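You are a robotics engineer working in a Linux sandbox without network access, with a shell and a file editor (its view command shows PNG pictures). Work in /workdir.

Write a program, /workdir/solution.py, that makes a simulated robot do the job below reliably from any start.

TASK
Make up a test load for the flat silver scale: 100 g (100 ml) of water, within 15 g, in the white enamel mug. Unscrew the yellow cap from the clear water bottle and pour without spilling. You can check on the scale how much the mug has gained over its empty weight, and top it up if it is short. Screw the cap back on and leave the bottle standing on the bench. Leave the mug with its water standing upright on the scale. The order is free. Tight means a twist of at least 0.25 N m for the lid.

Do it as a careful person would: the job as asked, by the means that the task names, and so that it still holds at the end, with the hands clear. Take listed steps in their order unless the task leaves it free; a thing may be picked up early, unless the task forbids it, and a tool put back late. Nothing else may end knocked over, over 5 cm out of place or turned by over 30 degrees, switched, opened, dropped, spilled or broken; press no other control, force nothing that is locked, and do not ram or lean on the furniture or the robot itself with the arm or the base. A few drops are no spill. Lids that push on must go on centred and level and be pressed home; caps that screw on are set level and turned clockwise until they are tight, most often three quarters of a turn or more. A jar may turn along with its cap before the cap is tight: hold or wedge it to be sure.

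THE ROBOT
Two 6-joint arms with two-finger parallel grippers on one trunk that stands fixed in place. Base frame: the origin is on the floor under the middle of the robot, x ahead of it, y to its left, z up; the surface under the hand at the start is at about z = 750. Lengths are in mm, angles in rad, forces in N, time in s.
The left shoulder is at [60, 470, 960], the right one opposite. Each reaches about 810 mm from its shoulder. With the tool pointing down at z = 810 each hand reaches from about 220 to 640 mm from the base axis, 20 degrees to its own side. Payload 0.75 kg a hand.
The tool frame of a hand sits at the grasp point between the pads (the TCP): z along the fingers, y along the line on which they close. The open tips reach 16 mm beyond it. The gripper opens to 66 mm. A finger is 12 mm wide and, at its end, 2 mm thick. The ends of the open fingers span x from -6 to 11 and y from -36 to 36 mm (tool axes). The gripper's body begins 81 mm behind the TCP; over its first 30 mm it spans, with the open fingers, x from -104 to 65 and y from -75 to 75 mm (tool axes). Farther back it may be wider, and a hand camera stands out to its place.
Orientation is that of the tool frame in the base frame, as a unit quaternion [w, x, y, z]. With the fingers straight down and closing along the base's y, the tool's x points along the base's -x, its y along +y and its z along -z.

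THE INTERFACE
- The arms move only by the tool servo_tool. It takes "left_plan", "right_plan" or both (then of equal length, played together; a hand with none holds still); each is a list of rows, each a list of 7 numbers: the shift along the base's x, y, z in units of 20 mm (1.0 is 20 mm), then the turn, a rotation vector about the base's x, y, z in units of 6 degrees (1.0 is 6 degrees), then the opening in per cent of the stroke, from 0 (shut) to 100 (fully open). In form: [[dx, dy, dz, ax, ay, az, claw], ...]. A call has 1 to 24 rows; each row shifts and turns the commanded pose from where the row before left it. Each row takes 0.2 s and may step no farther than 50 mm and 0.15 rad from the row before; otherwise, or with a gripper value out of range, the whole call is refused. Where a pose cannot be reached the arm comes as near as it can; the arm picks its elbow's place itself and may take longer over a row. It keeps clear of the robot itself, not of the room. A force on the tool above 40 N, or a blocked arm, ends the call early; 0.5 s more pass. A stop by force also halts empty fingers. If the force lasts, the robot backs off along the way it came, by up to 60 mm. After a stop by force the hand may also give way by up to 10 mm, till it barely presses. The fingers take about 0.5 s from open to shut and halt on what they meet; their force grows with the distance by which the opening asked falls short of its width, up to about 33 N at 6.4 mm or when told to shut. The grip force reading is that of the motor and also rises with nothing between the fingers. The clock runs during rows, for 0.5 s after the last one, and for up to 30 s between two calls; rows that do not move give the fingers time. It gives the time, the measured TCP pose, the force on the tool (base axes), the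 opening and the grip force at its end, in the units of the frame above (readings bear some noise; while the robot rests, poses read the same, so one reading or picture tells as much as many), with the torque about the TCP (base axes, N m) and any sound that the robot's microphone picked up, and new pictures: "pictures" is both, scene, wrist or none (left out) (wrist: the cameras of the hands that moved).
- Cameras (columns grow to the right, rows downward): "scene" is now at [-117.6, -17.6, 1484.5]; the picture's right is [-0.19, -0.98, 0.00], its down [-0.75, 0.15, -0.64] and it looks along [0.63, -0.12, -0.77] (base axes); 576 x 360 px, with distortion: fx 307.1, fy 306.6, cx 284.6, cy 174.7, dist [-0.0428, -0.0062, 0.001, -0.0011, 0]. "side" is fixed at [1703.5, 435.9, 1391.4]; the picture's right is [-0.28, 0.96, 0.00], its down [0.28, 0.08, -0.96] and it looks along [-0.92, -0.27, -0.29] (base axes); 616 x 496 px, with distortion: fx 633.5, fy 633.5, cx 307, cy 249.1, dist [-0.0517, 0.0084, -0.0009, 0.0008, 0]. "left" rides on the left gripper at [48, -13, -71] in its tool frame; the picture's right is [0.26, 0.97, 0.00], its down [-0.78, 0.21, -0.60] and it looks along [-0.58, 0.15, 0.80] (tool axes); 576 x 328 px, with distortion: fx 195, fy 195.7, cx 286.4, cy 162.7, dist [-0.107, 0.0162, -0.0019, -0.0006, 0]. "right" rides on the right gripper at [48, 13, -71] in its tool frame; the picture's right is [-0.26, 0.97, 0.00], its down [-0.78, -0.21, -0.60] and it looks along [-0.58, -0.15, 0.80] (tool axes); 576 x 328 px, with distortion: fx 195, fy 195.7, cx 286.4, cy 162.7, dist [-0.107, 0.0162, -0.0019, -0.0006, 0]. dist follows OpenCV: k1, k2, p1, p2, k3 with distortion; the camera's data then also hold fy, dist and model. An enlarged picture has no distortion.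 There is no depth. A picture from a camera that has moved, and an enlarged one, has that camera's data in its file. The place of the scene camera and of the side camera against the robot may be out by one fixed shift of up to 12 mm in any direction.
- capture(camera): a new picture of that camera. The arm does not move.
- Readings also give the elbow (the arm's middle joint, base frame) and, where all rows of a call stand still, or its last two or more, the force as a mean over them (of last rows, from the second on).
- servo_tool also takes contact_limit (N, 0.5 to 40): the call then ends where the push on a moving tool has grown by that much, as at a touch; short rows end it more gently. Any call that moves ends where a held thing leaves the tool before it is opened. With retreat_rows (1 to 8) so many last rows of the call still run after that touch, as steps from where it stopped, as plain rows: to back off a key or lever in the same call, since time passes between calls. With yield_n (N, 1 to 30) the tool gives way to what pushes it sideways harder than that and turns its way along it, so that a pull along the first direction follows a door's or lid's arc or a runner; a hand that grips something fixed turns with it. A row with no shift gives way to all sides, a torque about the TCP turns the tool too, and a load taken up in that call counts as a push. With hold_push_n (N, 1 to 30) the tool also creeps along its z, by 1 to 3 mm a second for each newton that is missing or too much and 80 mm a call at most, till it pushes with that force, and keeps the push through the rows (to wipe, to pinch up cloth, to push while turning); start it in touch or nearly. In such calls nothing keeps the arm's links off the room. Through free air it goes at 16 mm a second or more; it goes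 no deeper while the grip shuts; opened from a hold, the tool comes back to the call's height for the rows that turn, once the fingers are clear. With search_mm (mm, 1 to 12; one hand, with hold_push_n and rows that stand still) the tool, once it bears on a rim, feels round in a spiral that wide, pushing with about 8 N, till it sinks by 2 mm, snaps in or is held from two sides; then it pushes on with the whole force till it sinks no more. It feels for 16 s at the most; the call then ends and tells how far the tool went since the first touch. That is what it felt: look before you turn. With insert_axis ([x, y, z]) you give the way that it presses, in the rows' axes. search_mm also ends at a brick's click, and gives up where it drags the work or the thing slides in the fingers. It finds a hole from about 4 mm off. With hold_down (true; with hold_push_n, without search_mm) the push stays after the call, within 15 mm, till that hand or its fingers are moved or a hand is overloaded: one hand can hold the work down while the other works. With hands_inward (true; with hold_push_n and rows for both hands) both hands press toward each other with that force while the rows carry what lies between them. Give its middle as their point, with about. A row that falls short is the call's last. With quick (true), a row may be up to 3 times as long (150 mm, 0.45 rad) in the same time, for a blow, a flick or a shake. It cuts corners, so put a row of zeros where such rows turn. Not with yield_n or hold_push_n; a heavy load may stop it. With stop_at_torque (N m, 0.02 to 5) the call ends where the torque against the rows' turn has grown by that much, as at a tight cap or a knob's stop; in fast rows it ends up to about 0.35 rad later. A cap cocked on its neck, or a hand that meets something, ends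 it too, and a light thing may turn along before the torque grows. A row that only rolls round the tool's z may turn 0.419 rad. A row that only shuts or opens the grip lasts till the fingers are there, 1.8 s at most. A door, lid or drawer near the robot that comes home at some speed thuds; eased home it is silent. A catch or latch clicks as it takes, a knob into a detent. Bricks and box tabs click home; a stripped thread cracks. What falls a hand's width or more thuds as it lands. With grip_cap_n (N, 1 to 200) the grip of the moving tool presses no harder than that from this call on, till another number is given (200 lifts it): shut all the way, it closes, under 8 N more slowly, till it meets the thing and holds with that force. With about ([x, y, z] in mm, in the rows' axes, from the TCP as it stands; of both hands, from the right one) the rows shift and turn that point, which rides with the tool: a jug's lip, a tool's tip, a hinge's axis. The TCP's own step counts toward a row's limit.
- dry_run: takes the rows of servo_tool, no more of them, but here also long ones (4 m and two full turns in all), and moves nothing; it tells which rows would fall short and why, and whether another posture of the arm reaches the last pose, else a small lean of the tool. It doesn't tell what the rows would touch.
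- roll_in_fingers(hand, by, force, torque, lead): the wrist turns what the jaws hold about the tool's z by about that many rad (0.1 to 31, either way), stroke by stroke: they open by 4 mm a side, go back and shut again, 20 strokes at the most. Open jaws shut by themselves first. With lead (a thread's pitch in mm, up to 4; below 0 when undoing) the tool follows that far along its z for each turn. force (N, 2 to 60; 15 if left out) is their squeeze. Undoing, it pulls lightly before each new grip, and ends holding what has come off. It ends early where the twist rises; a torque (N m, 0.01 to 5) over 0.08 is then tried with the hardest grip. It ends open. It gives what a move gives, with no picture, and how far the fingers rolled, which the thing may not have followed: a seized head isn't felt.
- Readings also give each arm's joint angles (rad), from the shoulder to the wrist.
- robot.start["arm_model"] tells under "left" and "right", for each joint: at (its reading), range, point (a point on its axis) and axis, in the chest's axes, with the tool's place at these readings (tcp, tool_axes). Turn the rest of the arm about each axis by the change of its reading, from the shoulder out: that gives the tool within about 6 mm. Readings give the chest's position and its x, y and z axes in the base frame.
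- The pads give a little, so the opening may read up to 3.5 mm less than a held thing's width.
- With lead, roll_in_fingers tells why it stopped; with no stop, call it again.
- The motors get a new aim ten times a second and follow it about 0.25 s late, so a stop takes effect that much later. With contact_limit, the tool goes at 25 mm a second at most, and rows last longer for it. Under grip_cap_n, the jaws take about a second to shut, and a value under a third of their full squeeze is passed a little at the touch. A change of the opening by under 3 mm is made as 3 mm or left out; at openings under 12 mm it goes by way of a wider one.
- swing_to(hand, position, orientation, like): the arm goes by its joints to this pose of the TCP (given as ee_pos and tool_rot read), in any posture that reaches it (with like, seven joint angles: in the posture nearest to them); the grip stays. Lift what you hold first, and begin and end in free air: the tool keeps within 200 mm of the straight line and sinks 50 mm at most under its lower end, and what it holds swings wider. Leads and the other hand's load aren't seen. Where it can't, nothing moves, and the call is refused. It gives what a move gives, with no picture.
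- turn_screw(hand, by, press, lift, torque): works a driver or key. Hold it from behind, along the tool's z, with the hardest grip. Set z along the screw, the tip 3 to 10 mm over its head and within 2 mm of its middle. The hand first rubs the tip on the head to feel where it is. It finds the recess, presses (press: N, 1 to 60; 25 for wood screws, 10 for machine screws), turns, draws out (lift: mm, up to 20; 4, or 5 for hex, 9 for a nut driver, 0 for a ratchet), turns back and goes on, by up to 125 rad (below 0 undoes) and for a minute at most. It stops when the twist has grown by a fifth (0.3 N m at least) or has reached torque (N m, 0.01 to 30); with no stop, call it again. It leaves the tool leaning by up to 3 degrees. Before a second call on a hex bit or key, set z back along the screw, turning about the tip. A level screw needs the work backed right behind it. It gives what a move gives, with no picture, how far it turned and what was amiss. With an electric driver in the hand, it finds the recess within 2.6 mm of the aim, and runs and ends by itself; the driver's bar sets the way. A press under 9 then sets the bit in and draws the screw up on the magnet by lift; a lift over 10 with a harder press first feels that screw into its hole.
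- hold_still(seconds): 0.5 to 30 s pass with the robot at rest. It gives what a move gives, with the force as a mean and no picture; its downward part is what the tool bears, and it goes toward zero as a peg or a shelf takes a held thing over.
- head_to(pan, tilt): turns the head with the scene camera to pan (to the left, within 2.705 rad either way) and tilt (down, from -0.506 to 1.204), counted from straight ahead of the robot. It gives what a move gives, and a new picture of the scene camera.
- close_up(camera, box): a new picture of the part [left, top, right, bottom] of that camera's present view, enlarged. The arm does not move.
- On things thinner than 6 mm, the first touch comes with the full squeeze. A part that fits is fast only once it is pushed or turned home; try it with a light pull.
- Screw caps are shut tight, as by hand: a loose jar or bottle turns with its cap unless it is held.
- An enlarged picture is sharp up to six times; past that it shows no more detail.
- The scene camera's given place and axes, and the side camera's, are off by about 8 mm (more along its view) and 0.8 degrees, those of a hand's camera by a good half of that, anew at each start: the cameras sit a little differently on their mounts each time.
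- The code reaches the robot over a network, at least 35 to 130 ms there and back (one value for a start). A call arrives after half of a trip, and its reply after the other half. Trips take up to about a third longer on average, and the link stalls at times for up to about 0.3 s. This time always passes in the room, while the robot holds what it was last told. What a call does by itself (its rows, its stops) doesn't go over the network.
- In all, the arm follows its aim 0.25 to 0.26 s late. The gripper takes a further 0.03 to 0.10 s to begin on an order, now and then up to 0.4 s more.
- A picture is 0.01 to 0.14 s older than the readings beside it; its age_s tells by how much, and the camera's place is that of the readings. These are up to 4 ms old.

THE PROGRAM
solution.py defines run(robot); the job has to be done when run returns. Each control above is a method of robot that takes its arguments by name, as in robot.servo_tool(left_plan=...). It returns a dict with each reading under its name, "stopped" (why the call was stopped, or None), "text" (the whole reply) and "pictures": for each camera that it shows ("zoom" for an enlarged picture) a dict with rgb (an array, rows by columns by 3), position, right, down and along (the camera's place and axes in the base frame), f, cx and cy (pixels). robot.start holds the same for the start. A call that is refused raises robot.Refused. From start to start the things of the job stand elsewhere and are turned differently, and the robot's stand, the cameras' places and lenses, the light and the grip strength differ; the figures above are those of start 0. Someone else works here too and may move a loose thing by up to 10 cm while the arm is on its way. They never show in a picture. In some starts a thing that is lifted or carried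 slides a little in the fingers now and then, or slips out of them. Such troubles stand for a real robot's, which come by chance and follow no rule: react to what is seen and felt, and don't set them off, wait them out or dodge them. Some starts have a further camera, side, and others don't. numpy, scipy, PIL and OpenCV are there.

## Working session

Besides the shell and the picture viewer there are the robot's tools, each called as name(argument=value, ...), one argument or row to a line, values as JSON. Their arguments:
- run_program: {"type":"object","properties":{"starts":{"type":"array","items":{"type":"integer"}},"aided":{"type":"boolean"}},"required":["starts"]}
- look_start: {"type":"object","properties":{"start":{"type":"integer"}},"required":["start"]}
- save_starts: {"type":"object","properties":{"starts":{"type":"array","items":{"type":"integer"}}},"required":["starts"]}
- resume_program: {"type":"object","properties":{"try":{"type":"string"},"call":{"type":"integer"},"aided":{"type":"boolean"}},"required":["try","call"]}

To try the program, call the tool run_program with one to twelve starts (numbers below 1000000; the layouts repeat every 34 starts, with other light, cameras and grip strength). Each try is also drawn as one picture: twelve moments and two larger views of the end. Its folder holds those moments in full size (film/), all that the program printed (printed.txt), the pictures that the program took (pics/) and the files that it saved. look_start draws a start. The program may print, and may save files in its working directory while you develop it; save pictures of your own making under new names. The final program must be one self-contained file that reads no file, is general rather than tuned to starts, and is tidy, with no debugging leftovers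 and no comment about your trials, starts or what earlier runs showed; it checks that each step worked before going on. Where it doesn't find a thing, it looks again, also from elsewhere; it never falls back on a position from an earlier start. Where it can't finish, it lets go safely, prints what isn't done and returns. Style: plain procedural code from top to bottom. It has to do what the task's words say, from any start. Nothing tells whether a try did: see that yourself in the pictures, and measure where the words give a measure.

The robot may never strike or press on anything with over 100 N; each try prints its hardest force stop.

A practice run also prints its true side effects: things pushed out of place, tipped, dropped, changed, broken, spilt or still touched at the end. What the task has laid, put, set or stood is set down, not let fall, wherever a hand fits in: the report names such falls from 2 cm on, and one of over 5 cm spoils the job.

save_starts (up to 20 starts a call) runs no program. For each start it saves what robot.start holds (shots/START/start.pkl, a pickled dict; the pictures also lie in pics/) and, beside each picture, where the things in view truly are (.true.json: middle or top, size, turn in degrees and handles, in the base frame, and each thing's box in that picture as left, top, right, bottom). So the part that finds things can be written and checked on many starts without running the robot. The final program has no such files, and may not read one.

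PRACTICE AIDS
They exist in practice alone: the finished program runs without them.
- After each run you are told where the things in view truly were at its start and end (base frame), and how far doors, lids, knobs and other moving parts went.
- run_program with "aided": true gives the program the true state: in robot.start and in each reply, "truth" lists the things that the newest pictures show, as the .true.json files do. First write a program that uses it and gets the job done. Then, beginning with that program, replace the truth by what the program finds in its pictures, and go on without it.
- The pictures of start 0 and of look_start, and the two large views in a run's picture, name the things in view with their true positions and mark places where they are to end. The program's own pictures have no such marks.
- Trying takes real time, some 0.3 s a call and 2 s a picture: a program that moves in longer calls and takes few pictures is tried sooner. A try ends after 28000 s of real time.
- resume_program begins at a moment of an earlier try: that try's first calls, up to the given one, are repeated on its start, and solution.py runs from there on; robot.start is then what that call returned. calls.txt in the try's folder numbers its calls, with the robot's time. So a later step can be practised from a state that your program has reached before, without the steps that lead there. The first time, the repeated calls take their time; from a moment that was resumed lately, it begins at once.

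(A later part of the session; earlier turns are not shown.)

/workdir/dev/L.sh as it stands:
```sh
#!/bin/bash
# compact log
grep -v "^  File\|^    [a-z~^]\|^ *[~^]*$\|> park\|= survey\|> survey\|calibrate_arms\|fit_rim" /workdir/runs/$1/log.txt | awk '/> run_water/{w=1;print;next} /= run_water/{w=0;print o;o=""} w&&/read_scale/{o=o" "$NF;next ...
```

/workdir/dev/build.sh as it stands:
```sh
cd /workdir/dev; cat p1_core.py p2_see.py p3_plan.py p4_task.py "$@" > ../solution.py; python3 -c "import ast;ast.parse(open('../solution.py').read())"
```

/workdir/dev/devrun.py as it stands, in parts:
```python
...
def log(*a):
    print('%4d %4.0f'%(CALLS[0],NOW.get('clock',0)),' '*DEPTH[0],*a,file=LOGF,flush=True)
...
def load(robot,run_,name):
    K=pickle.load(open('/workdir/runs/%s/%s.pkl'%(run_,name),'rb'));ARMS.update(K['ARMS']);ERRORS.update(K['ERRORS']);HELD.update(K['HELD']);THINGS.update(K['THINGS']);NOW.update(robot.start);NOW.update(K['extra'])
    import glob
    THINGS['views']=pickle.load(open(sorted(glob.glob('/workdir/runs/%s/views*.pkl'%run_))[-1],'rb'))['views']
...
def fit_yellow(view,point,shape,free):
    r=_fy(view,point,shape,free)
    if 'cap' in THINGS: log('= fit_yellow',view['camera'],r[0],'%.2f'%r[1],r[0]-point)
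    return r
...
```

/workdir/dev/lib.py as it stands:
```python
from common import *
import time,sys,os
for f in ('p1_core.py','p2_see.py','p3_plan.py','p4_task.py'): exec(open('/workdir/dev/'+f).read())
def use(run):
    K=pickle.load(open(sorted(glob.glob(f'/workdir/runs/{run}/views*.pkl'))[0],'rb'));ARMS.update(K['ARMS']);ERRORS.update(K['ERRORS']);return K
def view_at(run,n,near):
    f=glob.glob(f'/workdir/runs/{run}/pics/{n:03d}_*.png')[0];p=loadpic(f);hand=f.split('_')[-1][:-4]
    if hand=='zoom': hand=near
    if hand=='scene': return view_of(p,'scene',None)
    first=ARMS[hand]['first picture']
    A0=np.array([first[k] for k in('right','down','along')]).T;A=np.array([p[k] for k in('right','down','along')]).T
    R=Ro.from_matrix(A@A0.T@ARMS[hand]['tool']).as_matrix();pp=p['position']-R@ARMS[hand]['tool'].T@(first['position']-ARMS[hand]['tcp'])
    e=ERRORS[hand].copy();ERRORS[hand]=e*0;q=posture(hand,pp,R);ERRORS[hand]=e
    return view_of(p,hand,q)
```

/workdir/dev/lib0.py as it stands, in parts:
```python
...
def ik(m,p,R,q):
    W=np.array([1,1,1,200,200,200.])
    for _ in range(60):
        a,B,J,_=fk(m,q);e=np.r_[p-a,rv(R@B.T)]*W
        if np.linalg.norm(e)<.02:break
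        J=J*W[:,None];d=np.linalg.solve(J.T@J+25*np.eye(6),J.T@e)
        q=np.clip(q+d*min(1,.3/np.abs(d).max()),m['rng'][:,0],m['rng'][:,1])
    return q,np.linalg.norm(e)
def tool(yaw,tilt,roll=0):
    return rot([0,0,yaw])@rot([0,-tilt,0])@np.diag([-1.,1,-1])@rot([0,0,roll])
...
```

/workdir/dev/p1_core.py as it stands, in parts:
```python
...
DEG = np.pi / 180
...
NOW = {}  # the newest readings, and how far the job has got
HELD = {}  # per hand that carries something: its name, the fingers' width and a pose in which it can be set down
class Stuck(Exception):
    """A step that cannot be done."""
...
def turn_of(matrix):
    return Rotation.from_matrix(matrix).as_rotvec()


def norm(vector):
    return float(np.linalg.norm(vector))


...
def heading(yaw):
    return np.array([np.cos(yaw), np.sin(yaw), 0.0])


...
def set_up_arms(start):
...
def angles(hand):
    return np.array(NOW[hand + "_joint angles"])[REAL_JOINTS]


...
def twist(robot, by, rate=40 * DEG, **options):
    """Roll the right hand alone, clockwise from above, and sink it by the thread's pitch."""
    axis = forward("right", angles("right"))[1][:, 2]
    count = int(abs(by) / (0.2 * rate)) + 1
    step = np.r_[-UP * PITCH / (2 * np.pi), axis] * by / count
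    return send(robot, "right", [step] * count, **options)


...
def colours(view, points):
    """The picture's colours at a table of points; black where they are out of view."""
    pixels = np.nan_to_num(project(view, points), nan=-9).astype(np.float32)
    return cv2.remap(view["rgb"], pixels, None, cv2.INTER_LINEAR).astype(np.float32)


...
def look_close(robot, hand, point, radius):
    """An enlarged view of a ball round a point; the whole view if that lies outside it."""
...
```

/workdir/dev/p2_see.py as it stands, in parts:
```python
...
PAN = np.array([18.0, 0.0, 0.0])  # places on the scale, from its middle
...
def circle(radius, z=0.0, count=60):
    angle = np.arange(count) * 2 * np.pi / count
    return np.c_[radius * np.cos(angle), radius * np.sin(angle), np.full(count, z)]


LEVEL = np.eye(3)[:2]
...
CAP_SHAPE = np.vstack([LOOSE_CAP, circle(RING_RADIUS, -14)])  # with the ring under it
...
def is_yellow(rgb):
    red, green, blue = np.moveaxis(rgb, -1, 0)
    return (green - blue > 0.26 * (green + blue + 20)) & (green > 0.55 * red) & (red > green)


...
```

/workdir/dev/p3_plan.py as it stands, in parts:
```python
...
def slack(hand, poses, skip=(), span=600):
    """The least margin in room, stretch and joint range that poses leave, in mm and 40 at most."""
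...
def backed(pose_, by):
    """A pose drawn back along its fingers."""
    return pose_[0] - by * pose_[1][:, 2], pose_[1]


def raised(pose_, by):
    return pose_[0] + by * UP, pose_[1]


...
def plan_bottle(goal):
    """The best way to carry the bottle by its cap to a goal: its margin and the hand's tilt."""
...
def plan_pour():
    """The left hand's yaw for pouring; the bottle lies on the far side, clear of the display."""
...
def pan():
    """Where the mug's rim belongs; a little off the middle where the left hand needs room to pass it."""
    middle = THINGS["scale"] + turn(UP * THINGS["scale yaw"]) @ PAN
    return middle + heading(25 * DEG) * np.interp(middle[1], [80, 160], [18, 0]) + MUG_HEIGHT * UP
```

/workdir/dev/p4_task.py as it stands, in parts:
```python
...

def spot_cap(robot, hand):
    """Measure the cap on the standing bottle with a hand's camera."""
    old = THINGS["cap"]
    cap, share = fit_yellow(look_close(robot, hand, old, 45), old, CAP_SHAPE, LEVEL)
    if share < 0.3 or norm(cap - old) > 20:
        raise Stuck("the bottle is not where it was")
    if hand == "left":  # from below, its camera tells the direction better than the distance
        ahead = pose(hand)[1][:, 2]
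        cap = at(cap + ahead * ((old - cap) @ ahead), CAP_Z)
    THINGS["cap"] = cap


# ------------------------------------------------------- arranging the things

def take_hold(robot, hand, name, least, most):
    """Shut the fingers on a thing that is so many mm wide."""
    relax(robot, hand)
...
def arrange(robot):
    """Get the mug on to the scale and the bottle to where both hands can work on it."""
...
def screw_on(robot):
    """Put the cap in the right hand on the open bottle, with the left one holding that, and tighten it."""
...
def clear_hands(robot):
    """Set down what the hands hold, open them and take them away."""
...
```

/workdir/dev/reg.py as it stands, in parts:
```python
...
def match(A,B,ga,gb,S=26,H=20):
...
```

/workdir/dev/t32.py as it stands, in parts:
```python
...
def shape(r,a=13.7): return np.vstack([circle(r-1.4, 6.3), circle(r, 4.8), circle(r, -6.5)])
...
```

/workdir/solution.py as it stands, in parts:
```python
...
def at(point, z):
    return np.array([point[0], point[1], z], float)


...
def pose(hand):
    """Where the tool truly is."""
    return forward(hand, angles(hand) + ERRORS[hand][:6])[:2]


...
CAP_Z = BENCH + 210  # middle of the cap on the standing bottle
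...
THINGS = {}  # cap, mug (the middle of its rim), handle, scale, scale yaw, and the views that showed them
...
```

```bash
cd /workdir/runs; for f in 02[78]*/log.txt; do echo -n "${f%/*} "; sed -n '/> hold_bottle/,/take_hold/p' $f | grep "fit_yellow" | sed 's/.*960. *\]//; s/  */ /g' | tr '\n' '|'; echo; done; grep -h "fit_yellow right" 02[1278]*/log.txt | sed 's/.*\] \(.\...\) .*/\1/' | sort | head -20 | tr '\n' ' '; echo; grep -h "fit_rim" 02[278]*/log.txt | sed 's/.*\] \(.\...\))/\1/' | sort | head -30 | tr '\n' ' '; echo;  grep -h "fit_ring" 02[278]*/log.txt | sed 's/.*\] \(.\...\))/\1/' | sort | head -10 | tr '\n' ' '; echo; grep -h "= find_cap\|= find_scale" 02[1278]*/log.txt | awk '{print $4,$NF}' | sort | awk '{c[$1]++; if(c[$1]<6) print}' | tr '\n' ' '; grep -h " cal " 02[1278]*/log.txt | awk '{print $4}' | sort | uniq -c
```

```text
027_start14  0.44 [-1.7 4.8 0. ]| 0.71 [ 1.6 -1.1 0. ]| 0.69 [-0.1 -1.1 0. ]|
027_start15  0.40 [-1.1 2.9 0. ]| 0.42 [ 1.3 -0.6 0. ]| 0.48 [-0.8 -1.1 0. ]|
027_start16  0.52 [-1.3 -6.1 0. ]| 0.56 [ 2.3 -1.2 0. ]| 0.52 [ 0.2 -1.7 0. ]|
027_start19  0.48 [ 1.9 -8.5 0. ]| 0.56 [ 1.8 -4.6 0. ]| 0.65 [ 0.8 -4.9 0. ]|
027_start20  0.54 [-2.3 -1.5 0. ]| 0.58 [ 1.2 -0.4 0. ]| 0.62 [ 0.3 -0.8 0. ]|
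027_start23  0.46 [-2.7 6. 0. ]| 0.60 [0.5 6. 0. ]| 0.65 [-1.5 5.4 0. ]|
028_start0  0.42 [ 1. -5.7 0. ]| 0.65 [ 1.8 -3.4 0. ]| 0.67 [ 1. -4. 0.]|
028_start18  0.35 [-2.8 1.9 0. ]| 0.42 [ 1.6 -1.2 0. ]| 0.52 [-0. -1.6 0. ]|
028_start24  0.42 [-1.6 -5.9 0. ]| 0.48 [ 4.3 -1.9 0. ]| 0.52 [ 1.9 -3.5 0. ]|
028_start25  0.42 [-1. -3.1 0. ]| 0.54 [ 1.8 -2. 0. ]| 0.65 [ 0.1 -2.6 0. ]|
028_start26  0.40 [-2.7 1.4 0. ]| 0.67 [0.9 1.3 0. ]| 0.67 [-0.3 1.2 0. ]|
028_start27  0.48 [-2.2 -4.6 0. ]| 0.54 [ 2.6 -2.6 0. ]| 0.56 [ 0.9 -2.9 0. ]|
028_start28  0.44 [ 1. -5.4 0. ]| 0.58 [ 1.3 -5.3 0. ]| 0.62 [ 1.2 -5.3 0. ]|
028_start29  0.52 [ 0.7 -6.2 0. ]| 0.54 [ 1.8 -8.1 0. ]| 0.56 [ 1.4 -8.1 0. ]|
028_start30  0.31 [-5.9 9.1 0. ]| 0.62 [ 0. -0.6 0. ]| 0.62 [ 0.1 -0.9 0. ]|
028_start31  0.40 [-1.3 3.4 0. ]| 0.73 [ 0.1 -0.5 0. ]| 0.69 [-0.2 -0.5 0. ]|
028_start32  0.35 [-1.4 5.1 0. ]| 0.62 [0.9 0.3 0. ]| 0.60 [-0.2 0.3 0. ]|
028_start33  0.35 [-1.7 -2.8 0. ]| 0.56 [ 1.9 -2.3 0. ]| 0.60 [ 0.7 -2.8 0. ]|
0.38 0.38 0.40 0.42 0.44 0.48 0.48 0.50 0.50 0.52 0.54 0.54 0.54 0.54 0.54 0.56 0.56 0.56 0.56 0.56 
0.00  0.00  0.46  0.49  0.53  0.54  0.56  0.57  0.57  0.57  0.57  0.58  0.58  0.58  0.60  0.61  0.62  0.64  0.65  0.67  0.67  0.67  0.68  0.68  0.68  0.68  0.69  0.69  0.71  0.71  
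0.50  0.50  0.51  0.51  0.54  0.54  0.56  0.57  0.57  0.57  
find_cap 0.64) find_cap 0.69) find_cap 0.71) find_cap 0.79) find_cap 0.88) find_scale 3.50) find_scale 3.50) find_scale 3.52) find_scale 3.52) find_scale 3.52)      36 True
```

```bash
cd /workdir/dev
python3 - <<'EOF'
def sub(f,a,b):
    s=open(f).read(); assert s.count(a)==1,(f,a,s.count(a)); open(f,'w').write(s.replace(a,b))
sub('p4_task.py','''    cap, share = fit_yellow(look_close(robot, hand, old, 45), old, CAP_SHAPE, LEVEL)
    if share < 0.3 or norm(cap - old) > 20:
        raise Stuck("the bottle is not where it was")
''','''    view = look_close(robot, hand, old, 45)
    cap, share = fit_yellow(view, old, CAP_SHAPE, LEVEL)
    filled = is_yellow(colours(view, cap + circle(6)[None])).mean()
    if share < 0.2 or filled < 0.3 or norm(cap - old) > 25:
        raise Stuck("the bottle with its cap is not where it was")
''')
EOF
cat > t37.py <<'EOF'
from lib import *
import re
# 'filled' on logged zoom pictures
out={'left':[],'right':[]}
for run in sorted(glob.glob('../runs/02[78]*')):
    run=os.path.basename(run);use(run)
    for l in open(f'../runs/{run}/log.txt'):
        m=re.match(r'\s*(\d+)\s+\d+\s+= fit_yellow (\w+) \[([^]]*)\]',l)
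        if m:
            c=np.array(m[3].split(),float)
            if abs(c[2]-960)>0.01: continue
            try: v=view_at(run,int(m[1]),m[2])
            except Exception as e: continue
            out[m[2]].append(is_yellow(colours(v,c+circle(6)[None])).mean())
for h in out: print(h,len(out[h]),np.sort(out[h])[:12].round(2).tolist())
EOF
python3 t37.py
cat > x1.py <<'EOF'

def resume(robot):
    load(robot,'022_start12','screw_on_140');NOW['slid']=np.zeros(3)
    log(NOW['shut'],NOW['gained'],list(HELD))
    screw_on(robot)
    clear_hands(robot)
EOF
sh build.sh devrun.py x1.py
```

```text
left 8 [0.0, 0.0, 0.0, 0.12, 0.67, 0.87, 0.93, 1.0]
right 18 [0.0, 0.0, 0.0, 0.0, 0.0, 0.0, 0.0, 0.0, 0.0, 0.0, 0.0, 0.45]
```

resume_program(
  try="022_start12",
  call=140,
  aided=true,
)

```text
start 12: the program ran to its end; ended at 297 s after 74 calls; force stops 0; side effects: none; picture: runs/032_start12/film.png
truly, at the start (base frame, mm): water bottle middle [384.0, -381.0, 856.0], turned 66.0 degrees; enamel mug middle [360.0, -95.0, 790.0], turned -98.0 degrees; fruit scale pan top [448.0, 125.0, 768.0], turned -90.0 degrees; lid middle [384.0, -381.0, 960.0], turned 66.0 degrees
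truly, at the end (base frame, mm): water bottle middle [318.0, -102.0, 856.0], turned 116.0 degrees; enamel mug middle [462.0, 117.0, 808.0], turned -81.0 degrees; fruit scale pan top [448.0, 125.0, 768.0], turned -90.0 degrees; lid middle [318.0, -102.0, 960.0], turned 149.0 degrees; fruit scale middle [430.0, 125.0, 759.0], turned -90.0 degrees; fruit scale tare button middle [344.0, 70.0, 769.0], slid to -0.0 (shut 0.0, open 2.0)
truly, parts that move: fruit scale tare button slides from 0 (shut) to 2 (open) mm: -0 at the start, -0 to -0 on the way, -0 at the end
```

```bash
cd /workdir/dev; ./L.sh 032_start12 200
```

```text
 0 0 TRUTH bottle [322 -112 858] y115 t5 | mug [462 117 808] y-81 t0 | lid [320 -397 1056] y-138 t4 | scale [430 125 759] y-90 t0
 0 202 False 0 ['right']
 0 202 > screw_on 
 1 204 = release left 66 -> None @[317.9 -90.1 957.2] w66.1 F[-1. -0. 1.] T0.06
 2 204 TRUTH bottle [320 -103 857] y115 t0
 4 211 > spot_ring [tilt0]
 6 212 TRUTH lid [285 -113 999] y59 t4
 6 212 = fit_ring .. [319.1 -95. 950. ] -> ([318.7 -105.4 950. ] 1.00) 
 8 212 TRUTH lid [283 -125 1000] y58 t4
 8 212 = fit_ring .. [318.7 -105.4 950. ] -> ([318.9 -105.7 950. ] 0.54) 
 17 224 = take_hold left bottle 50 64 -> None @[316.9 -100.8 849.1] w58.6 F[3. -5. 0.] T-0.15
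 19 227 > spot_ring [tilt0]
 21 227 TRUTH lid [285 -125 999] y58 t4
 21 227 = fit_ring .. [318.9 -105.7 950. ] -> ([317.5 -105.3 950. ] 0.58) 
 22 227 = fit_yellow right [283. -128. 999.8] 0.88 [1.6 -0.6 1.5]
 33 238 = seat_cap [tilt0] [0. 0. 0.] -> True @[316.7 -104.4 965.7] w29.9 F[7. 7. 21.] T0.08
 35 246 = twist 4.36 -> None @[318.7 -105.2 962.7] w29.9 F[1. -3. 14.] T0.22
 36 247 = twist 0.10 -> None @[318.7 -105.2 961.8] w29.9 F[-1. -5. 13.] T0.35
 37 248 = twist 0.10 -> None @[318.7 -105.2 961.8] w29.9 F[-4. -8. 10.] T0.48
 38 248 = twist 0.10 -> None @[318.5 -105.5 961.8] w29.9 F[-2. -7. 11.] T0.54
 39 249 = twist 0.10 -> None @[318.4 -105. 961.8] w29.9 F[6. 4. 19.] T0.71
 39 249 = tighten -> (4.74 True) @[318.4 -105. 961.8] w29.9 F[6. 4. 19.] T0.71
 40 250 = release right 56 -> None @[317. -105.6 954.4] w56.0 F[2. 1. 7.] T0.08
 41 250 TRUTH lid [319 -102 960] y147 t0
 42 252 > take_cap 0 -2.72
 50 266 = fit_yellow right [317. -104.7 960. ] 0.75 [-0.5 0.6 0. ]
 52 267 = fit_yellow right [316.5 -104.9 960. ] 0.77 [-0.4 -0.2 0. ]
 56 271 = take_hold right cap 26 35 -> None @[315.5 -104.4 963.1] w30.2 F[6. 6. 2.] T0.02
 57 271 TRUTH bottle [318 -102 857] y115 t0
 58 271 STOP stopped in row 3 (right hand): the torque grew by the amount asked; the commanded pose is now the measured one
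 58 272 = twist 4.36 -> stopped in row 3 (right hand): the torque grew by the amount asked; the commanded pose is now the measured one @[315.5 -104.4 963.1] w29.9 F[4. 7. 4.] T-0.46
 59 273 = twist 0.10 -> None @[315.2 -104.2 963.1] w29.9 F[3. 2. 2.] T0.53
 60 274 = twist 0.10 -> None @[315. -104.1 963.1] w29.9 F[4. 6. 4.] T0.66
 60 274 = tighten -> (0.20 True) @[315. -104.1 963.1] w29.9 F[4. 6. 4.] T0.66
 61 276 = release right 56 -> None @[315. -104.1 963.1] w56.0 F[-1. -1. -0.] T0.01
 62 276 TRUTH lid [317 -102 960] y147 t0
 63 277 > clear_hands 
 64 278 = release right 66 -> None @[316.1 -102.9 1011.1] w65.8 F[7. 8. -2.] T0.03
 70 289 = release left 66 -> None @[316.2 -100.2 848.6] w66.1 F[-2. 2. -0.] T0.04
```

```bash
cd /workdir/dev; ls ../runs/028_start27/pics | grep png | tr '\n' ' ' | cut -c1-900; echo; cat ../runs/028_start27/pics/0$(ls ../runs/028_start27/pics | grep zoom.json | head -1 | cut -c2-); echo; grep -c "close_up\|capture" ../runs/028_start27/calls.txt
```

```text
000_left.png 000_right.png 000_scene.png 000_side.png 002_scene.png 005_scene.png 008_left.png 011_left.png 014_left.png 017_left.png 021_left.png 023_left.png 026_left.png 029_right.png 032_right.png 035_right.png 038_right.png 042_right.png 044_right.png 047_right.png 049_scene.png 054_left.png 057_left.png 062_scene.png 076_scene.png 078_scene.png 081_left.png 087_zoom.png 090_zoom.png 098_scene.png 111_scene.png 113_scene.png 116_zoom.png 121_zoom.png 126_zoom.png 132_zoom.png 139_scene.png 144_zoom.png 150_zoom.png 157_scene.png 164_scene.png 172_zoom.png 174_zoom.png 182_scene.png 194_right.png 195_scene.png 197_zoom.png 199_zoom.png 202_zoom.png 203_zoom.png 205_zoom.png 207_zoom.png 208_zoom.png 210_zoom.png 212_zoom.png 213_zoom.png 215_zoom.png 218_zoom.png 219_zoom.png 221_zoom.png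 223_zoom.png 225_zoom.png 227_zoom.png 228_zoom.png 230_zoom.png 232_zoom.png 234_zoom.png 236_z

{"position": [382.6, -220.7, 1073.2], "right": [-0.367, 0.9264, 0.085], "down": [0.602, 0.1668, 0.7809], "along": [0.7093, 0.3377, -0.6188], "f": 490.5, "cx": 296.8, "cy": 315.3, "age_s": 0.02}
108
```

```bash
cd /workdir/dev; cat > t37.py <<'EOF'
from lib import *
import re
out={'left':[],'right':[]}
for run in sorted(glob.glob('../runs/02[78]*')):
    run=os.path.basename(run);use(run)
    calls=[int(l.split()[0]) for l in open(f'../runs/{run}/calls.txt') if 'close_up' in l]
    pics=[int(os.path.basename(f)[:3]) for f in sorted(glob.glob(f'../runs/{run}/pics/*zoom.png'))]
    assert len(calls)==len(pics),(len(calls),len(pics))
    M=dict(zip(calls,pics))
    for l in open(f'../runs/{run}/log.txt'):
        m=re.match(r'\s*(\d+)\s+\d+\s+= fit_yellow (\w+) \[([^]]*)\]',l)
        if m:
            c=np.array(m[3].split(),float)
            if abs(c[2]-960)>0.01: continue
            try: v=view_at(run,M[int(m[1])],m[2])
            except Exception as e: continue
            out[m[2]].append(is_yellow(colours(v,c+circle(6)[None])).mean())
for h in out: print(h,len(out[h]),np.sort(out[h])[:12].round(2).tolist())
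EOF
python3 t37.py
```

```text
left 54 [0.37, 0.38, 0.4, 0.4, 0.42, 0.43, 0.43, 0.47, 0.47, 0.48, 0.48, 0.48]
right 125 [0.85, 0.95, 1.0, 1.0, 1.0, 1.0, 1.0, 1.0, 1.0, 1.0, 1.0, 1.0]
```

```bash
cd /workdir/dev
python3 - <<'EOF'
s=open('p4_task.py').read()
a=s.index('def spot_cap(');b=s.index('# ------------------------------------------------------- arranging')
s=s[:a]+'''def spot_cap(robot, hand):
    """Measure the cap on the standing bottle with a hand's camera."""
    old = THINGS["cap"]
    view = look_close(robot, hand, old, 45)
    cap, share = fit_yellow(view, old, CAP_SHAPE, LEVEL)
    if share < 0.2 or norm(cap - old) > 25:
        raise Stuck("the bottle is not where it was")
    if hand == "left":  # from below, its camera tells the direction better than the distance
        ahead = pose(hand)[1][:, 2]
        cap = at(cap + ahead * ((old - cap) @ ahead), CAP_Z)
    elif is_yellow(colours(view, cap + circle(6)[None])).mean() < 0.55:
        raise Stuck("the cap is not on the bottle")
    THINGS["cap"] = cap


'''+s[b:]
open('p4_task.py','w').write(s)
EOF
sh build.sh; cd ..; python3 -m pyflakes solution.py 2>&1 | head; python3 - <<'EOF'
import re,ast
s=open('/workdir/solution.py').read()
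t=ast.parse(s)
names=[n.name for n in t.body if isinstance(n,(ast.FunctionDef,ast.ClassDef))]+[x.id for n in t.body if isinstance(n,ast.Assign) for x in n.targets if isinstance(x,ast.Name)]
for n in names:
    if len(re.findall(r'\b'+n+r'\b',s))<2: print('unused',n)
print([ (i+1,len(l)) for i,l in enumerate(s.split('\n')) if len(l)>120], len(s.split('\n')))
EOF
```

```text
python3.13: No module named pyflakes
unused run
[(432, 121), (433, 121), (434, 121), (435, 121), (436, 121), (437, 121), (438, 121), (439, 121), (440, 121), (441, 121), (442, 121), (443, 121), (444, 121), (445, 121), (446, 121), (447, 121), (448, 121), (449, 121), (490, 126), (514, 122), (623, 125)] 1401
```

```bash
cd /workdir; sed -n '/^# ------------------------------------------------- getting about/,$p' solution.py | sed -n '95,520p'
```

```text
    elif is_yellow(colours(view, cap + circle(6)[None])).mean() < 0.55:
        raise Stuck("the cap is not on the bottle")
    THINGS["cap"] = cap


# ------------------------------------------------------- arranging the things

def take_hold(robot, hand, name, least, most):
    """Shut the fingers on a thing that is so many mm wide."""
    relax(robot, hand)
    if not least < grip(robot, hand, 0) < most:
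        raise Stuck("the %s hand did not get hold of the %s" % (hand, name))
    HELD[hand] = {"name": name, "width": width(hand), "rest": pose(hand)}


def set_down(robot, hand, p, R):
    """Lower what a hand holds till it stands, with the tool at about this pose."""
    reach(robot, hand, p + 22 * UP, R, speed=70, within=6)
    stalls = 0
    for _ in range(22):
        before = pose(hand)[0][2]
        move(robot, hand, at(p, before - 4), R, speed=25)
        after = pose(hand)[0][2]
        stalls = stalls + 1 if before - after < 1.5 else 0
        if stalls >= (2 if after < p[2] + 8 else 4):
            return
    raise Stuck("the %s hand found nothing to set its load on" % hand)


def release(robot, hand, opening):
    HELD.pop(hand, None)
    grip(robot, hand, opening)


def put_back(robot, hand):
    """Set what a hand holds down where it was taken, and open the hand."""
    if hand in HELD and norm(pose(hand)[0] - HELD[hand]["rest"][0]) > 15:
        p, R = HELD[hand]["rest"]
        reach(robot, hand, at(p, max(pose(hand)[0][2], p[2] + 22)), R, speed=100, within=10)
        set_down(robot, hand, p, R)
    release(robot, hand, 66)


def withdraw(robot, hand, by):
    """Draw a hand back along its fingers."""
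    here = pose(hand)
    reach(robot, hand, *backed(here, by), speed=70, within=8)


def carry(robot, hand, leave, lift):
    """Lift what a hand holds, take it over and set it down."""
    start = pose(hand)
    height = max(start[0][2], leave[0][2]) + lift
    for p, R in (start, leave):
        reach(robot, hand, at(p, height), R, speed=80, within=6)
    set_down(robot, hand, *leave)


def move_mug(robot, hand, take, leave):
    """Carry the mug by its rim from one pose of the hand to another."""
    grip(robot, hand, 44)
    travel(robot, hand, *backed(take, 85))
    for back in (80, 40):
        reach(robot, hand, *backed(take, back), speed=70, within=4)
        take = take[0] + spot_mug(robot, hand), take[1]
    reach(robot, hand, *take, speed=50, within=2)
    take_hold(robot, hand, "mug", 1, 10)
    carry(robot, hand, leave, 32)
    release(robot, hand, 36)
    spin = leave[1] @ take[1].T
    THINGS["mug"] = leave[0] + spin @ (THINGS["mug"] - take[0])
    THINGS["handle"] += turn_of(spin)[2]
    reach(robot, hand, *backed(leave, 70), speed=70, within=6)
    spot_mug(robot, hand)
    park(robot, hand)


def take_cap(robot, tilt, roll):
    """Bring the right hand to the cap on the bottle and grip it."""
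    grip(robot, "right", 56)
    travel(robot, "right", *backed(cap_grip(THINGS["cap"], tilt, roll), 60))
    for back in (55, 30):
        reach(robot, "right", *backed(cap_grip(THINGS["cap"], tilt, roll), back), speed=70)
        spot_cap(robot, "right")
    reach(robot, "right", *cap_grip(THINGS["cap"], tilt, roll), speed=50, within=1.5)
    take_hold(robot, "right", "cap", 26, 35)


def move_bottle(robot, goal):
    """Carry the shut bottle by its cap."""
    margin, tilt = plan_bottle(goal)
    if margin < 0:
        raise Stuck("the right hand cannot carry the bottle")
    take_cap(robot, tilt, 0)
    carry(robot, "right", cap_grip(goal, tilt), 22)
    release(robot, "right", 56)
    THINGS["cap"] = goal
    reach(robot, "right", *backed(cap_grip(goal, tilt), 55), speed=70, within=6)
    spot_cap(robot, "right")
    park(robot, "right")


def arrange(robot):
    """Get the mug on to the scale and the bottle to where both hands can work on it."""
    for _ in range(5):
        if norm(THINGS["mug"] - pan()) < 22:
            stand = plan_stand()
            if norm(stand - THINGS["cap"]) > 1:
                move_bottle(robot, stand)
            return
        plan = plan_mug(HANDS, pan())
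        if plan[0] < 15:
            plan = max(plan, plan_relay(), key=lambda option: option[0])
        aside = np.array([335, -400, CAP_Z])
        if plan[0] < 10 and norm(THINGS["cap"] - aside) > 100:
            spots = free_spots(aside[:2] - 45, aside[:2] + 90, 50, ("bottle",))
            if len(spots):
                move_bottle(robot, at(min(spots, key=lambda spot: norm(spot - aside)), CAP_Z))
                continue
        if plan[0] < 0:
            break
        move_mug(robot, *plan[1:])
    raise Stuck("there is no way to bring the mug to the scale")


# -------------------------------------------------------------------- the cap

def hold_bottle(robot):
    """Grip the standing bottle round its waist with the left hand."""
    offset = side_slack(THINGS["cap"])[1]
    grip(robot, "left", 66)
    travel(robot, "left", *raised(backed(side_grip(THINGS["cap"], offset), 70), 140))
    spot_cap(robot, "left")
    for back in (70, 55):
        reach(robot, "left", *backed(side_grip(THINGS["cap"], offset), back), speed=70, within=2.5)
        spot_cap(robot, "left")
    reach(robot, "left", *backed(side_grip(THINGS["cap"], offset), 48), speed=40, within=1.5)
    reach(robot, "left", *side_grip(THINGS["cap"], offset), speed=35, within=2)
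    take_hold(robot, "left", "bottle", 50, 64)


def lift_cap(robot):
    """Pull lightly on the cap; says whether it came off the bottle."""
    p, R = pose("right")
    before = p[2] - pose("left")[0][2]
    move(robot, "right", p + 22 * UP, R, speed=30)
    came_off = pose("right")[0][2] - pose("left")[0][2] > before + 13
    if came_off:
        reach(robot, "right", p + 55 * UP, R, speed=70, within=8)
    else:
        move(robot, "right", at(p, CAP_Z + 6), R, speed=30)
    return came_off


def unscrew(robot):
    """Leaves the cap in the right hand, above the neck."""
    for strokes in ([316], [60] * 5, [60] * 5):
        take_cap(robot, 0, 158 * DEG)
        NOW["shut"] = False
        for stroke in strokes:
            twist(robot, -stroke * DEG)
            if lift_cap(robot):
                return
        release(robot, "right", 56)
        withdraw(robot, "right", 50)
    raise Stuck("the cap did not come off")


def over_neck(R):
    """The pose from which the right hand's camera sees the open neck past the cap in its fingers."""
    return at(THINGS["cap"], RING_Z + 52) - 44 * R[:, 0], R


def spot_ring(robot, R):
    """Measure where the open bottle stands."""
    for _ in range(3):
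        old = at(THINGS["cap"], RING_Z)
        reach(robot, "right", *over_neck(R), speed=70)
        ring, share = fit_ring(look_close(robot, "right", old, 45), old)
        if share > 0.3:
            THINGS["cap"] = at(ring, CAP_Z)
            if norm(ring - old) < 8:
                return
    raise Stuck("the bottle's neck was not found")


def seat_cap(robot, R, nudge):
    """Set the cap on the neck; says whether it sank over it."""
    spot_ring(robot, R)
    p, axes = pose("right")
    guess = p + 4 * axes[:, 2]
    cap, share = fit_yellow(look_close(robot, "right", guess, 26), guess, LOOSE_CAP, np.eye(3))
    if share < 0.4:
        raise Stuck("the cap does not sit right in the fingers")
    goal = THINGS["cap"] + nudge + 2.4 * UP - R @ axes.T @ (cap - p)
    hover = max(goal[2] + 16, CAP_Z + 28)
    reach(robot, "right", at(goal, hover + 12), R, speed=50)
    reach(robot, "right", at(goal, hover), R, speed=40, within=1.2)
    for height in np.r_[np.linspace(hover, goal[2] + 6, 4)[1:], goal[2] + 1, goal[2] - 2]:
        move(robot, "right", at(goal, height), R, speed=20)
        if pose("right")[0][2] > height + 7.5:
            return False
    send(robot, "right", [np.r_[-2 * UP, 0, 0, 0]] * 2)
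    return pose("right")[0][2] < goal[2] + 3


def tighten(robot):
    """Turn the cap clockwise till it is tight or the wrist is at its end; returns the turn and whether it is tight."""
    first = angles("right")[5]
    twist(robot, 250 * DEG, stop_at_torque=0.35)
    while True:
        tight = abs(NOW["right_ft_torque"][2]) > 0.55
        if tight or angles("right")[5] > 162 * DEG:
            return angles("right")[5] - first, tight
        twist(robot, 6 * DEG)


def finish_cap(robot):
    """Take the cap on its thread in a fresh grip and turn it on, till it is tight in such a grip."""
    tight = False
    for _ in range(4):
        release(robot, "right", 56)
        withdraw(robot, "right", 50)
        if tight:
            NOW["shut"] = True
            return
        take_cap(robot, 0, -156 * DEG)
        tight = tighten(robot)[1]
    raise Stuck("the cap did not get tight")


def screw_on(robot):
    """Put the cap in the right hand on the open bottle, with the left one holding that, and tighten it."""
    put_back(robot, "left")
    R = tool(bearing("right", THINGS["cap"]), 0, -156 * DEG)
    travel(robot, "right", *over_neck(R))
    spot_ring(robot, R)
    hold = backed((at(THINGS["cap"], GRIP_Z), pose("left")[1]), GRIP_AHEAD)
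    if pose("left")[0][2] > GRIP_Z + 35:  # the bottle has slipped down through the fingers
        withdraw(robot, "left", 60)
        reach(robot, "left", *backed(hold, 60), speed=70, within=2)
    reach(robot, "left", *hold, speed=30, within=2)
    take_hold(robot, "left", "bottle", 50, 64)
    act(robot.hold_still, seconds=2)
    for attempt in range(8):
        if seat_cap(robot, R, 1.5 * (attempt > 1) * heading(2.4 * attempt)):
            seated = pose("right")[0][2]
            turned, tight = tighten(robot)
            if turned > 200 * DEG and (tight or pose("right")[0][2] < seated - 2):
                finish_cap(robot)
                return
            twist(robot, -turned)
        reach(robot, "right", pose("right")[0] + 35 * UP, R, speed=40, within=8)
    raise Stuck("the cap did not go on the neck")


def shut_bottle(robot):
    """Screw down a cap that lies loose on the neck or is only partly on its thread."""
    hold_bottle(robot)
    take_cap(robot, 0, -156 * DEG)
    if lift_cap(robot):
        screw_on(robot)
    else:
        finish_cap(robot)
    clear_hands(robot)


# ------------------------------------------------------------------ the water

def read_scale(robot):
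    return read_display(look_close(robot, "right", display(), 45), THINGS["scale"], THINGS["scale yaw"])


def weigh(robot):
    """The scale's reading once it is steady."""
    last = None
    for attempt in range(12):
        grams = read_scale(robot)
        if grams is None:
            reach(robot, "right", *watching(display(), nearer=(25, -25, 0)[attempt % 3]), within=10)
        elif last is not None and abs(grams - last) <= 1:
            return grams
        else:
            act(robot.hold_still, seconds=1.2)
        last = grams
    raise Stuck("the scale cannot be read")


def spot_neck(robot):
    """See how far the bottle has slid in the left hand."""
    p, R = pose("left")
    shift, strength = fit_neck(look_close(robot, "left", p + R @ RING, 50), p + R @ RING, R)
    if strength > 0.45:
        NOW["slid"] = (NOW["slid"] + shift) / 2


def tip_over(robot, yaw, start, end):
    """Tip the bottle smoothly from one angle to another."""
    tips = start + (end - start) * eased(int(abs(end - start) / 3) + 1)
    follow(robot, "left", trace("left", [pouring(yaw, tip) for tip in tips]))


def run_water(robot, yaw, tip, grams, target):
    """Tip the bottle on, step by step, till the scale is about to show the target; returns the last angle."""
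    first, rate, then = grams, 0.0, NOW["clock"]
    while grams + 3 + 0.8 * rate < target and tip < 100:
        wanted = np.clip((target - grams) / 6, 2.5, 9)  # g/s
        if grams < first + 2 and target - grams > 70:
            tip += 3 if tip < 54 else 1.5
            if tip % 6 < 1.5:
                spot_neck(robot)
        else:
            tip += max(wanted / 20 + 0.04 * (wanted - rate), -0.5)
        move(robot, "left", *pouring(yaw, tip), speed=60)
        new = read_scale(robot)
        if new is None or not -4 < new - grams < 40:
            break
        grams, rate, then = new, (new - grams) / (NOW["clock"] - then), NOW["clock"]
    move(robot, "left", *pouring(yaw, tip - 10), speed=200)
    return tip


def fill_mug(robot, yaw):
    """Pour from the bottle, upright beside the mug, till the mug has gained enough."""
    mug = THINGS["mug"]
    for higher in (110, 170):
        travel(robot, "right", *watching(mug, higher=higher))
        seen = find_mug([look(robot, "right"), look(robot, "scene")], mug[2], (mug[:2] - 50, mug[:2] + 50))[0]
        if norm(seen - mug) < 18:
            break
    else:
        raise Stuck("the mug is not where it was")
    reach(robot, "right", *watching(display()), within=10)
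    grams = weigh(robot)
    if grams < 30:
        raise Stuck("the mug does not rest on the scale")
    empty, tip = NOW.setdefault("empty", grams), 0
    try:
        for _ in range(8):
            NOW["gained"] = grams - empty
            if NOW["gained"] > WATER - 8:
                return
            if tip >= 90:
                break
            start = max(tip + 7, 30)
            tip_over(robot, yaw, tip, start)
            tip = run_water(robot, yaw, start, grams, empty + WATER) - 10
            grams = weigh(robot)
        raise Stuck("no more water came")
    finally:
        if "left" in HELD:
            tip_over(robot, yaw, tip, 0)


def pour(robot):
    """Take the open bottle to the mug, fill that, and bring the bottle back over its place."""
    NOW["slid"] = np.zeros(3)
    rest, yaw = HELD["left"]["rest"], plan_pour()
    park(robot, "right")
    try:
        reach(robot, "left", *raised(rest, 135), speed=70, within=10)
        reach(robot, "left", *pouring(yaw, 0), speed=100, within=10)
        fill_mug(robot, yaw)
    finally:
        park(robot, "right")
        if "left" in HELD:
            reach(robot, "left", *raised(rest, 135), speed=100, within=10)


# -------------------------------------------------------------------- the job

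def clear_hands(robot):
    """Set down what the hands hold, open them and take them away."""
    for hand in ("right", "left"):
        put_back(robot, hand)
        if "cap" in THINGS and room(hand, angles(hand)) < 30:
            withdraw(robot, hand, 70)
            reach(robot, hand, *raised(pose(hand), max(0, 960 - pose(hand)[0][2])), within=15)
        park(robot, hand)


def check(robot):
    """See that the cap is on the standing bottle, and weigh the mug with the hands clear."""
    travel(robot, "right", *backed(cap_grip(THINGS["cap"]), 60))
    spot_cap(robot, "right")
    travel(robot, "right", *raised(watching(display()), 60))
    NOW["gained"] = weigh(robot) - NOW["empty"]
    park(robot, "right")
    if NOW["gained"] < -20:
        raise Stuck("the mug does not rest on the scale")


def do_job(robot):
    """Look at the bench anew and do whatever is still to do."""
    if not NOW["shut"] and "right" in HELD and norm(pose("right")[0] - THINGS["cap"]) > 20:
        screw_on(robot)
    clear_hands(robot)
    find_things(robot, None if NOW["calibrated"] else calibrate_arms(robot))
    if not NOW["shut"]:
        shut_bottle(robot)
    arrange(robot)
    if NOW["gained"] < WATER - 10:
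        hold_bottle(robot)
        unscrew(robot)
        try:
            pour(robot)
        finally:
            screw_on(robot)
        clear_hands(robot)
    check(robot)
    if NOW["gained"] < WATER - 10:
        raise Stuck("the mug is short of water")


def run(robot):
    set_up_arms(robot.start)
    THINGS.clear()
    NOW.update(calibrated=False, shut=True, gained=0)
    for _ in range(6):
        try:
            do_job(robot)
            print("The mug on the scale has gained %d g, and the bottle stands shut." % NOW["gained"])
            if NOW["gained"] > WATER + 15:
                print("Not done: that is too much water.")
            return
        except (Stuck, robot.Refused) as trouble:
```

```bash
cd /workdir/dev; cat t21.py; python3 - <<'EOF'
import re,glob,numpy as np
for f in sorted(glob.glob('../runs/02[1278]*/log.txt')):
    first={};held=False
    for l in open(f):
        if 'take_hold' in l and 'mug' in l: first['mug']=None
        if 'take_hold' in l and ('cap' in l or 'bottle' in l): first['bottle']=None
        for n,v in re.findall(r'(mug|bottle) \[([^]]*)\] y',l):
            v=np.array(v.split(),float)
            if n not in first: first[n]=v
            elif first[n] is not None and np.linalg.norm(v-first[n])>8: print(f[8:-8],n,first[n][:2],'->',v[:2],v[:2]-first[n][:2],round(np.linalg.norm(v-first[n])));first[n]=v
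EOF
```

```text
from common import *
import time,sys
for f in ('p1_core.py','p2_see.py','p3_plan.py'): exec(open(f).read())
L=pickle.load(open('layouts.pkl','rb'));s,_=load(0);set_up_arms(s)
is_wood=lambda rgb: np.ones(rgb.shape[:-1],bool)
colours=lambda v,p: p
for i in map(int,sys.argv[1:]) if len(sys.argv)>1 else range(34):
    T=L[i];y=T['yaw']*DEG;t=time.time()
    THINGS.update({'cap':at(T['bottle'],CAP_Z),'mug':at(T['mug']-16*heading(y),828),'handle':y,'scale':T['pan']-PAN,'scale yaw':0.,'views':[0],'places seen':[]})
    out=f'{i}: '
    for k in range(4):
        m,h,take,leave=plan_mug(HANDS,pan());kind='direct'
        if m<15:
            r=plan_relay();out+=f'(direct {m:.0f}) '
            if r[0]>m: m,h,take,leave=r;kind='relay'
        if m<10:
            out+=f'(best {m:.0f}) aside; ';THINGS['cap']=np.array([335,-400,CAP_Z]);continue
        Q=leave[1]@take[1].T;THINGS['mug']=leave[0]+Q@(THINGS['mug']-take[0]);THINGS['handle']+=turn_of(Q)[2]
        out+=f'{kind} {h} m{m:.0f} tilt{np.arccos(-take[1][2,2])/DEG:.0f} to {THINGS["mug"][:2].round()} hd{THINGS["handle"]/DEG:.0f}; '
        if kind=='direct': break
    try:
        st=plan_stand();m,tilt=plan_bottle(st);sm,off=side_slack(st)
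        out+=f'stand {st[:2]} {"stay" if st is THINGS["cap"] else ""} carry m{m:.0f} t{tilt/DEG:.0f} side m{sm:.0f} off{off/DEG:.0f} L{norm(at(st,960)-ARMS["left"]["points"][1]):.0f}; '
        yaw=plan_pour();out+=f'pour {yaw/DEG:.0f} m{slack("left",[pouring(yaw,t) for t in (0,45,70,98)],("bottle",),500):.0f} q{(posture("left",*pouring(yaw,85))/DEG).round()} watch m{slack("right",[watching(display()),watching(pan())],("bottle",)):.0f}'
    except Stuck as e: out+=str(e)
    print(out,f'{time.time()-t:.1f}s',flush=True)
021_start22 mug [559. 126.] -> [508. 144.] [-51.  18.] 54
022_start2 mug [584.  47.] -> [529.  45.] [-55.  -2.] 55
022_start5 mug [449.   8.] -> [380.  46.] [-69.  38.] 79
027_start15 mug [495.  41.] -> [586.  -1.] [ 91. -42.] 100
027_start19 mug [ 396. -101.] -> [ 463. -150.] [ 67. -49.] 83
027_start20 mug [575.  75.] -> [520.  84.] [-55.   9.] 56
028_start33 mug [336.  11.] -> [322.  76.] [-14.  65.] 66
```

```bash
cd /workdir/dev; cat > t38.py <<'EOF'
from common import *
import time,sys
for f in ('p1_core.py','p2_see.py','p3_plan.py','p4_task.py'): exec(open(f).read())
L=pickle.load(open('layouts.pkl','rb'));s,_=load(0);set_up_arms(s);NOW['slid']=np.zeros(3)
is_wood=lambda rgb: np.ones(rgb.shape[:-1],bool)
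colours=lambda v,p: p
OUT=[]
def move_mug(robot,h,take,leave):
    Q=leave[1]@take[1].T;m=min(slack(h,[e,raised(e,55),backed(e,85)],('mug','handle')) for e in (take,leave))
    THINGS['mug']=leave[0]+Q@(THINGS['mug']-take[0]);THINGS['handle']+=turn_of(Q)[2]
    OUT.append(f'{h[0]} m{m:.0f} t{np.arccos(-take[1][2,2])/DEG:.0f}')
def move_bottle(robot,goal):
    m,t=plan_bottle(goal);OUT.append(f'B{goal[:2].astype(int)} m{m:.0f} t{t/DEG:.0f}')
    if m<0: raise Stuck('cannot carry')
    THINGS['cap']=goal
seed=int(sys.argv[1]);rng=np.random.default_rng(seed)
for rep in range(int(sys.argv[2])):
  for i in range(34):
    T=L[i];y=T['yaw']*DEG;OUT.clear();t0=time.time()
    while True:
        cap,mug=at(T['bottle'],CAP_Z),at(T['mug']-12*heading(y),828);d=heading(rng.uniform(0,6.283))*rng.uniform(50,100)
        which='mug' if rng.random()<0.7 else 'cap'
        if which=='mug': mug=mug+d
        else: cap=cap+d
        sc=T['pan']-PAN
        ok=norm((mug-cap)[:2])>100 and all(norm(np.maximum(np.abs((p-sc)[:2])-[110,85],0))>r for p,r in((mug,55),(cap,45))) and min(mug[0],cap[0])>215
        if ok: break
    THINGS.update({'cap':cap,'mug':mug,'handle':y,'scale':sc,'scale yaw':0.,'views':[0],'places seen':[]})
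    try:
        arrange(None);plan_pour();res='ok'
    except Stuck as e: res='FAIL '+str(e)
    print(i,which,'mug',mug[:2].astype(int),'cap',cap[:2].astype(int),'pan',T['pan'][:2].astype(int),res,*OUT,f'{time.time()-t0:.0f}s',flush=True)
EOF
(timeout 560 python3 t38.py 1 4 > mc1.txt &  timeout 560 python3 t38.py 2 4 > mc2.txt; wait); cat mc1.txt mc2.txt | wc -l; grep -h FAIL mc1.txt mc2.txt
```

```text
272
6 mug mug [697  44] cap [490 -76] pan [570 250] FAIL there is no way to bring the mug to the scale B[ 335 -400] m36 t45 1s
15 cap mug [483  38] cap [337  13] pan [396 250] FAIL there is no way to bring the mug to the scale r m22 t45 r m34 t45 r m34 t45 r m34 t45 r m34 t45 1s
21 mug mug [669 -61] cap [ 424 -319] pan [448  86] FAIL there is no way to bring the mug to the scale B[ 335 -400] m40 t0 1s
6 mug mug [686  29] cap [490 -76] pan [570 250] FAIL there is no way to bring the mug to the scale B[ 335 -400] m36 t45 0s
6 mug mug [709  67] cap [490 -76] pan [570 250] FAIL there is no way to bring the mug to the scale B[ 335 -400] m36 t45 0s
2 mug mug [668  16] cap [ 528 -153] pan [498 264] FAIL there is no way to bring the mug to the scale B[ 335 -400] m37 t30 1s
```

```bash
cd /workdir/dev
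python3 - <<'EOF'
def sub(f,a,b):
    s=open(f).read(); assert s.count(a)==1,(f,a,s.count(a)); open(f,'w').write(s.replace(a,b))
sub('p4_task.py','''    for _ in range(5):
        if norm(THINGS["mug"] - pan()) < 22:''','''    relayed = False
    for _ in range(5):
        if norm(THINGS["mug"] - pan()) < 22:''')
sub('p4_task.py','''        if plan[0] < 15:
            plan''','''        if plan[0] < 15 and not relayed:
            plan''')
sub('p4_task.py','''        move_mug(robot, *plan[1:])
''','''        move_mug(robot, *plan[1:])
        relayed = True
''')
sub('p4_task.py','''    while True:
        tight = abs(NOW["right_ft_torque"][2]) > 0.55
        if tight or angles("right")[5] > 162 * DEG:
            return angles("right")[5] - first, tight
        twist(robot, 6 * DEG)
''','''    for _ in range(60):
        tight = abs(NOW["right_ft_torque"][2]) > 0.55
        if tight or angles("right")[5] > 162 * DEG:
            break
        twist(robot, 6 * DEG)
    return angles("right")[5] - first, tight
''')
EOF
(timeout 560 python3 t38.py 1 10 > mc1.txt &  timeout 560 python3 t38.py 2 10 > mc2.txt; wait); cat mc1.txt mc2.txt | wc -l; grep -h FAIL mc1.txt mc2.txt; echo; grep -h " m[0-9] " mc1.txt mc2.txt | grep -v FAIL | head -30; grep -c "B\[.*B\[" mc1.txt mc2.txt
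```

```text
680
6 mug mug [697  44] cap [490 -76] pan [570 250] FAIL there is no way to bring the mug to the scale B[ 335 -400] m36 t45 0s
21 mug mug [669 -61] cap [ 424 -319] pan [448  86] FAIL there is no way to bring the mug to the scale B[ 335 -400] m40 t0 1s
6 mug mug [686  29] cap [490 -76] pan [570 250] FAIL there is no way to bring the mug to the scale B[ 335 -400] m36 t45 0s
3 cap mug [494  45] cap [ 737 -127] pan [592 200] FAIL cannot carry l m30 t45 B[320 -90] m-1 t70 1s
10 mug mug [ 717 -129] cap [ 599 -255] pan [498  88] FAIL there is no way to bring the mug to the scale B[ 335 -400] m36 t45 0s
6 mug mug [709  67] cap [490 -76] pan [570 250] FAIL there is no way to bring the mug to the scale B[ 335 -400] m36 t45 0s
2 mug mug [668  16] cap [ 528 -153] pan [498 264] FAIL there is no way to bring the mug to the scale B[ 335 -400] m37 t30 0s
11 mug mug [666  -5] cap [ 333 -173] pan [497 200] FAIL there is no way to bring the mug to the scale B[ 335 -400] m40 t0 1s
23 mug mug [681  52] cap [ 315 -101] pan [448 253] FAIL there is no way to bring the mug to the scale B[ 335 -400] m39 t15 1s
10 mug mug [690 -77] cap [ 599 -255] pan [498  88] FAIL there is no way to bring the mug to the scale B[ 335 -400] m36 t45 0s
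17 mug mug [686 -73] cap [ 453 -209] pan [531 200] FAIL there is no way to bring the mug to the scale B[ 335 -400] m39 t15 1s
20 mug mug [649  30] cap [ 494 -164] pan [576 250] FAIL there is no way to bring the mug to the scale B[ 335 -400] m37 t30 1s

10 mug mug [ 695 -123] cap [ 599 -255] pan [498  88] ok B[ 335 -400] m36 t45 r m8 t45 l m36 t45 B[320 -90] m39 t15 2s
30 mug mug [611   4] cap [ 507 -166] pan [448 244] ok B[ 335 -400] m37 t30 l m9 t45 B[320 -90] m39 t15 1s
6 mug mug [622 -10] cap [490 -76] pan [570 250] ok B[ 335 -400] m36 t45 r m7 t45 l m40 t15 B[320 -90] m39 t15 2s
20 mug mug [624  18] cap [ 494 -164] pan [576 250] ok B[ 335 -400] m37 t30 l m9 t45 B[320 -90] m39 t15 2s
11 mug mug [633 -20] cap [ 333 -173] pan [497 200] ok B[ 335 -400] m40 t0 r m5 t45 l m40 t15 B[320 -90] m39 t15 3s
17 mug mug [636  20] cap [ 453 -209] pan [531 200] ok B[ 335 -400] m39 t15 l m5 t45 B[320 -90] m39 t15 1s
10 mug mug [661 -60] cap [ 599 -255] pan [498  88] ok B[ 335 -400] m36 t45 r m6 t45 B[320 -90] m39 t15 2s
20 mug mug [632  13] cap [ 494 -164] pan [576 250] ok B[ 335 -400] m37 t30 l m4 t45 B[320 -90] m39 t15 2s
10 mug mug [670 -87] cap [ 599 -255] pan [498  88] ok B[ 335 -400] m36 t45 r m9 t45 l m36 t45 B[320 -90] m39 t15 2s
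17 mug mug [660 -58] cap [ 453 -209] pan [531 200] ok B[ 335 -400] m39 t15 r m6 t45 l m40 t15 B[320 -90] m39 t15 2s
23 mug mug [643  38] cap [ 315 -101] pan [448 253] ok B[ 335 -400] m39 t15 l m7 t45 B[320 -90] m39 t15 1s
2 mug mug [623 -17] cap [ 528 -153] pan [498 264] ok B[ 335 -400] m37 t30 r m8 t45 l m40 t15 B[320 -90] m39 t15 2s
6 mug mug [624  10] cap [490 -76] pan [570 250] ok B[ 335 -400] m36 t45 l m6 t45 B[320 -90] m39 t15 2s
11 mug mug [678 -80] cap [ 333 -173] pan [497 200] ok B[ 335 -400] m40 t0 r m5 t45 l m40 t15 B[320 -90] m39 t15 3s
17 mug mug [616 -10] cap [ 453 -209] pan [531 200] ok B[ 335 -400] m39 t15 r m9 t45 l m40 t15 B[320 -90] m39 t15 3s
10 mug mug [ 693 -118] cap [ 599 -255] pan [498  88] ok B[ 335 -400] m36 t45 r m8 t45 l m36 t45 B[320 -90] m39 t15 2s
20 mug mug [653  59] cap [ 494 -164] pan [576 250] ok B[ 335 -400] m37 t30 l m9 t45 B[320 -90] m39 t15 1s
2 mug mug [648  53] cap [ 528 -153] pan [498 264] ok B[ 335 -400] m37 t30 l m9 t45 B[320 -90] m39 t15 1s
mc1.txt:38
mc2.txt:44/workdir/dev/t38.py:11: RuntimeWarning: invalid value encountered in arccos
  OUT.append(f'{h[0]} m{m:.0f} t{np.arccos(-take[1][2,2])/DEG:.0f}')
/workdir/dev/t38.py:11: RuntimeWarning: invalid value encountered in arccos
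  OUT.append(f'{h[0]} m{m:.0f} t{np.arccos(-take[1][2,2])/DEG:.0f}')
```

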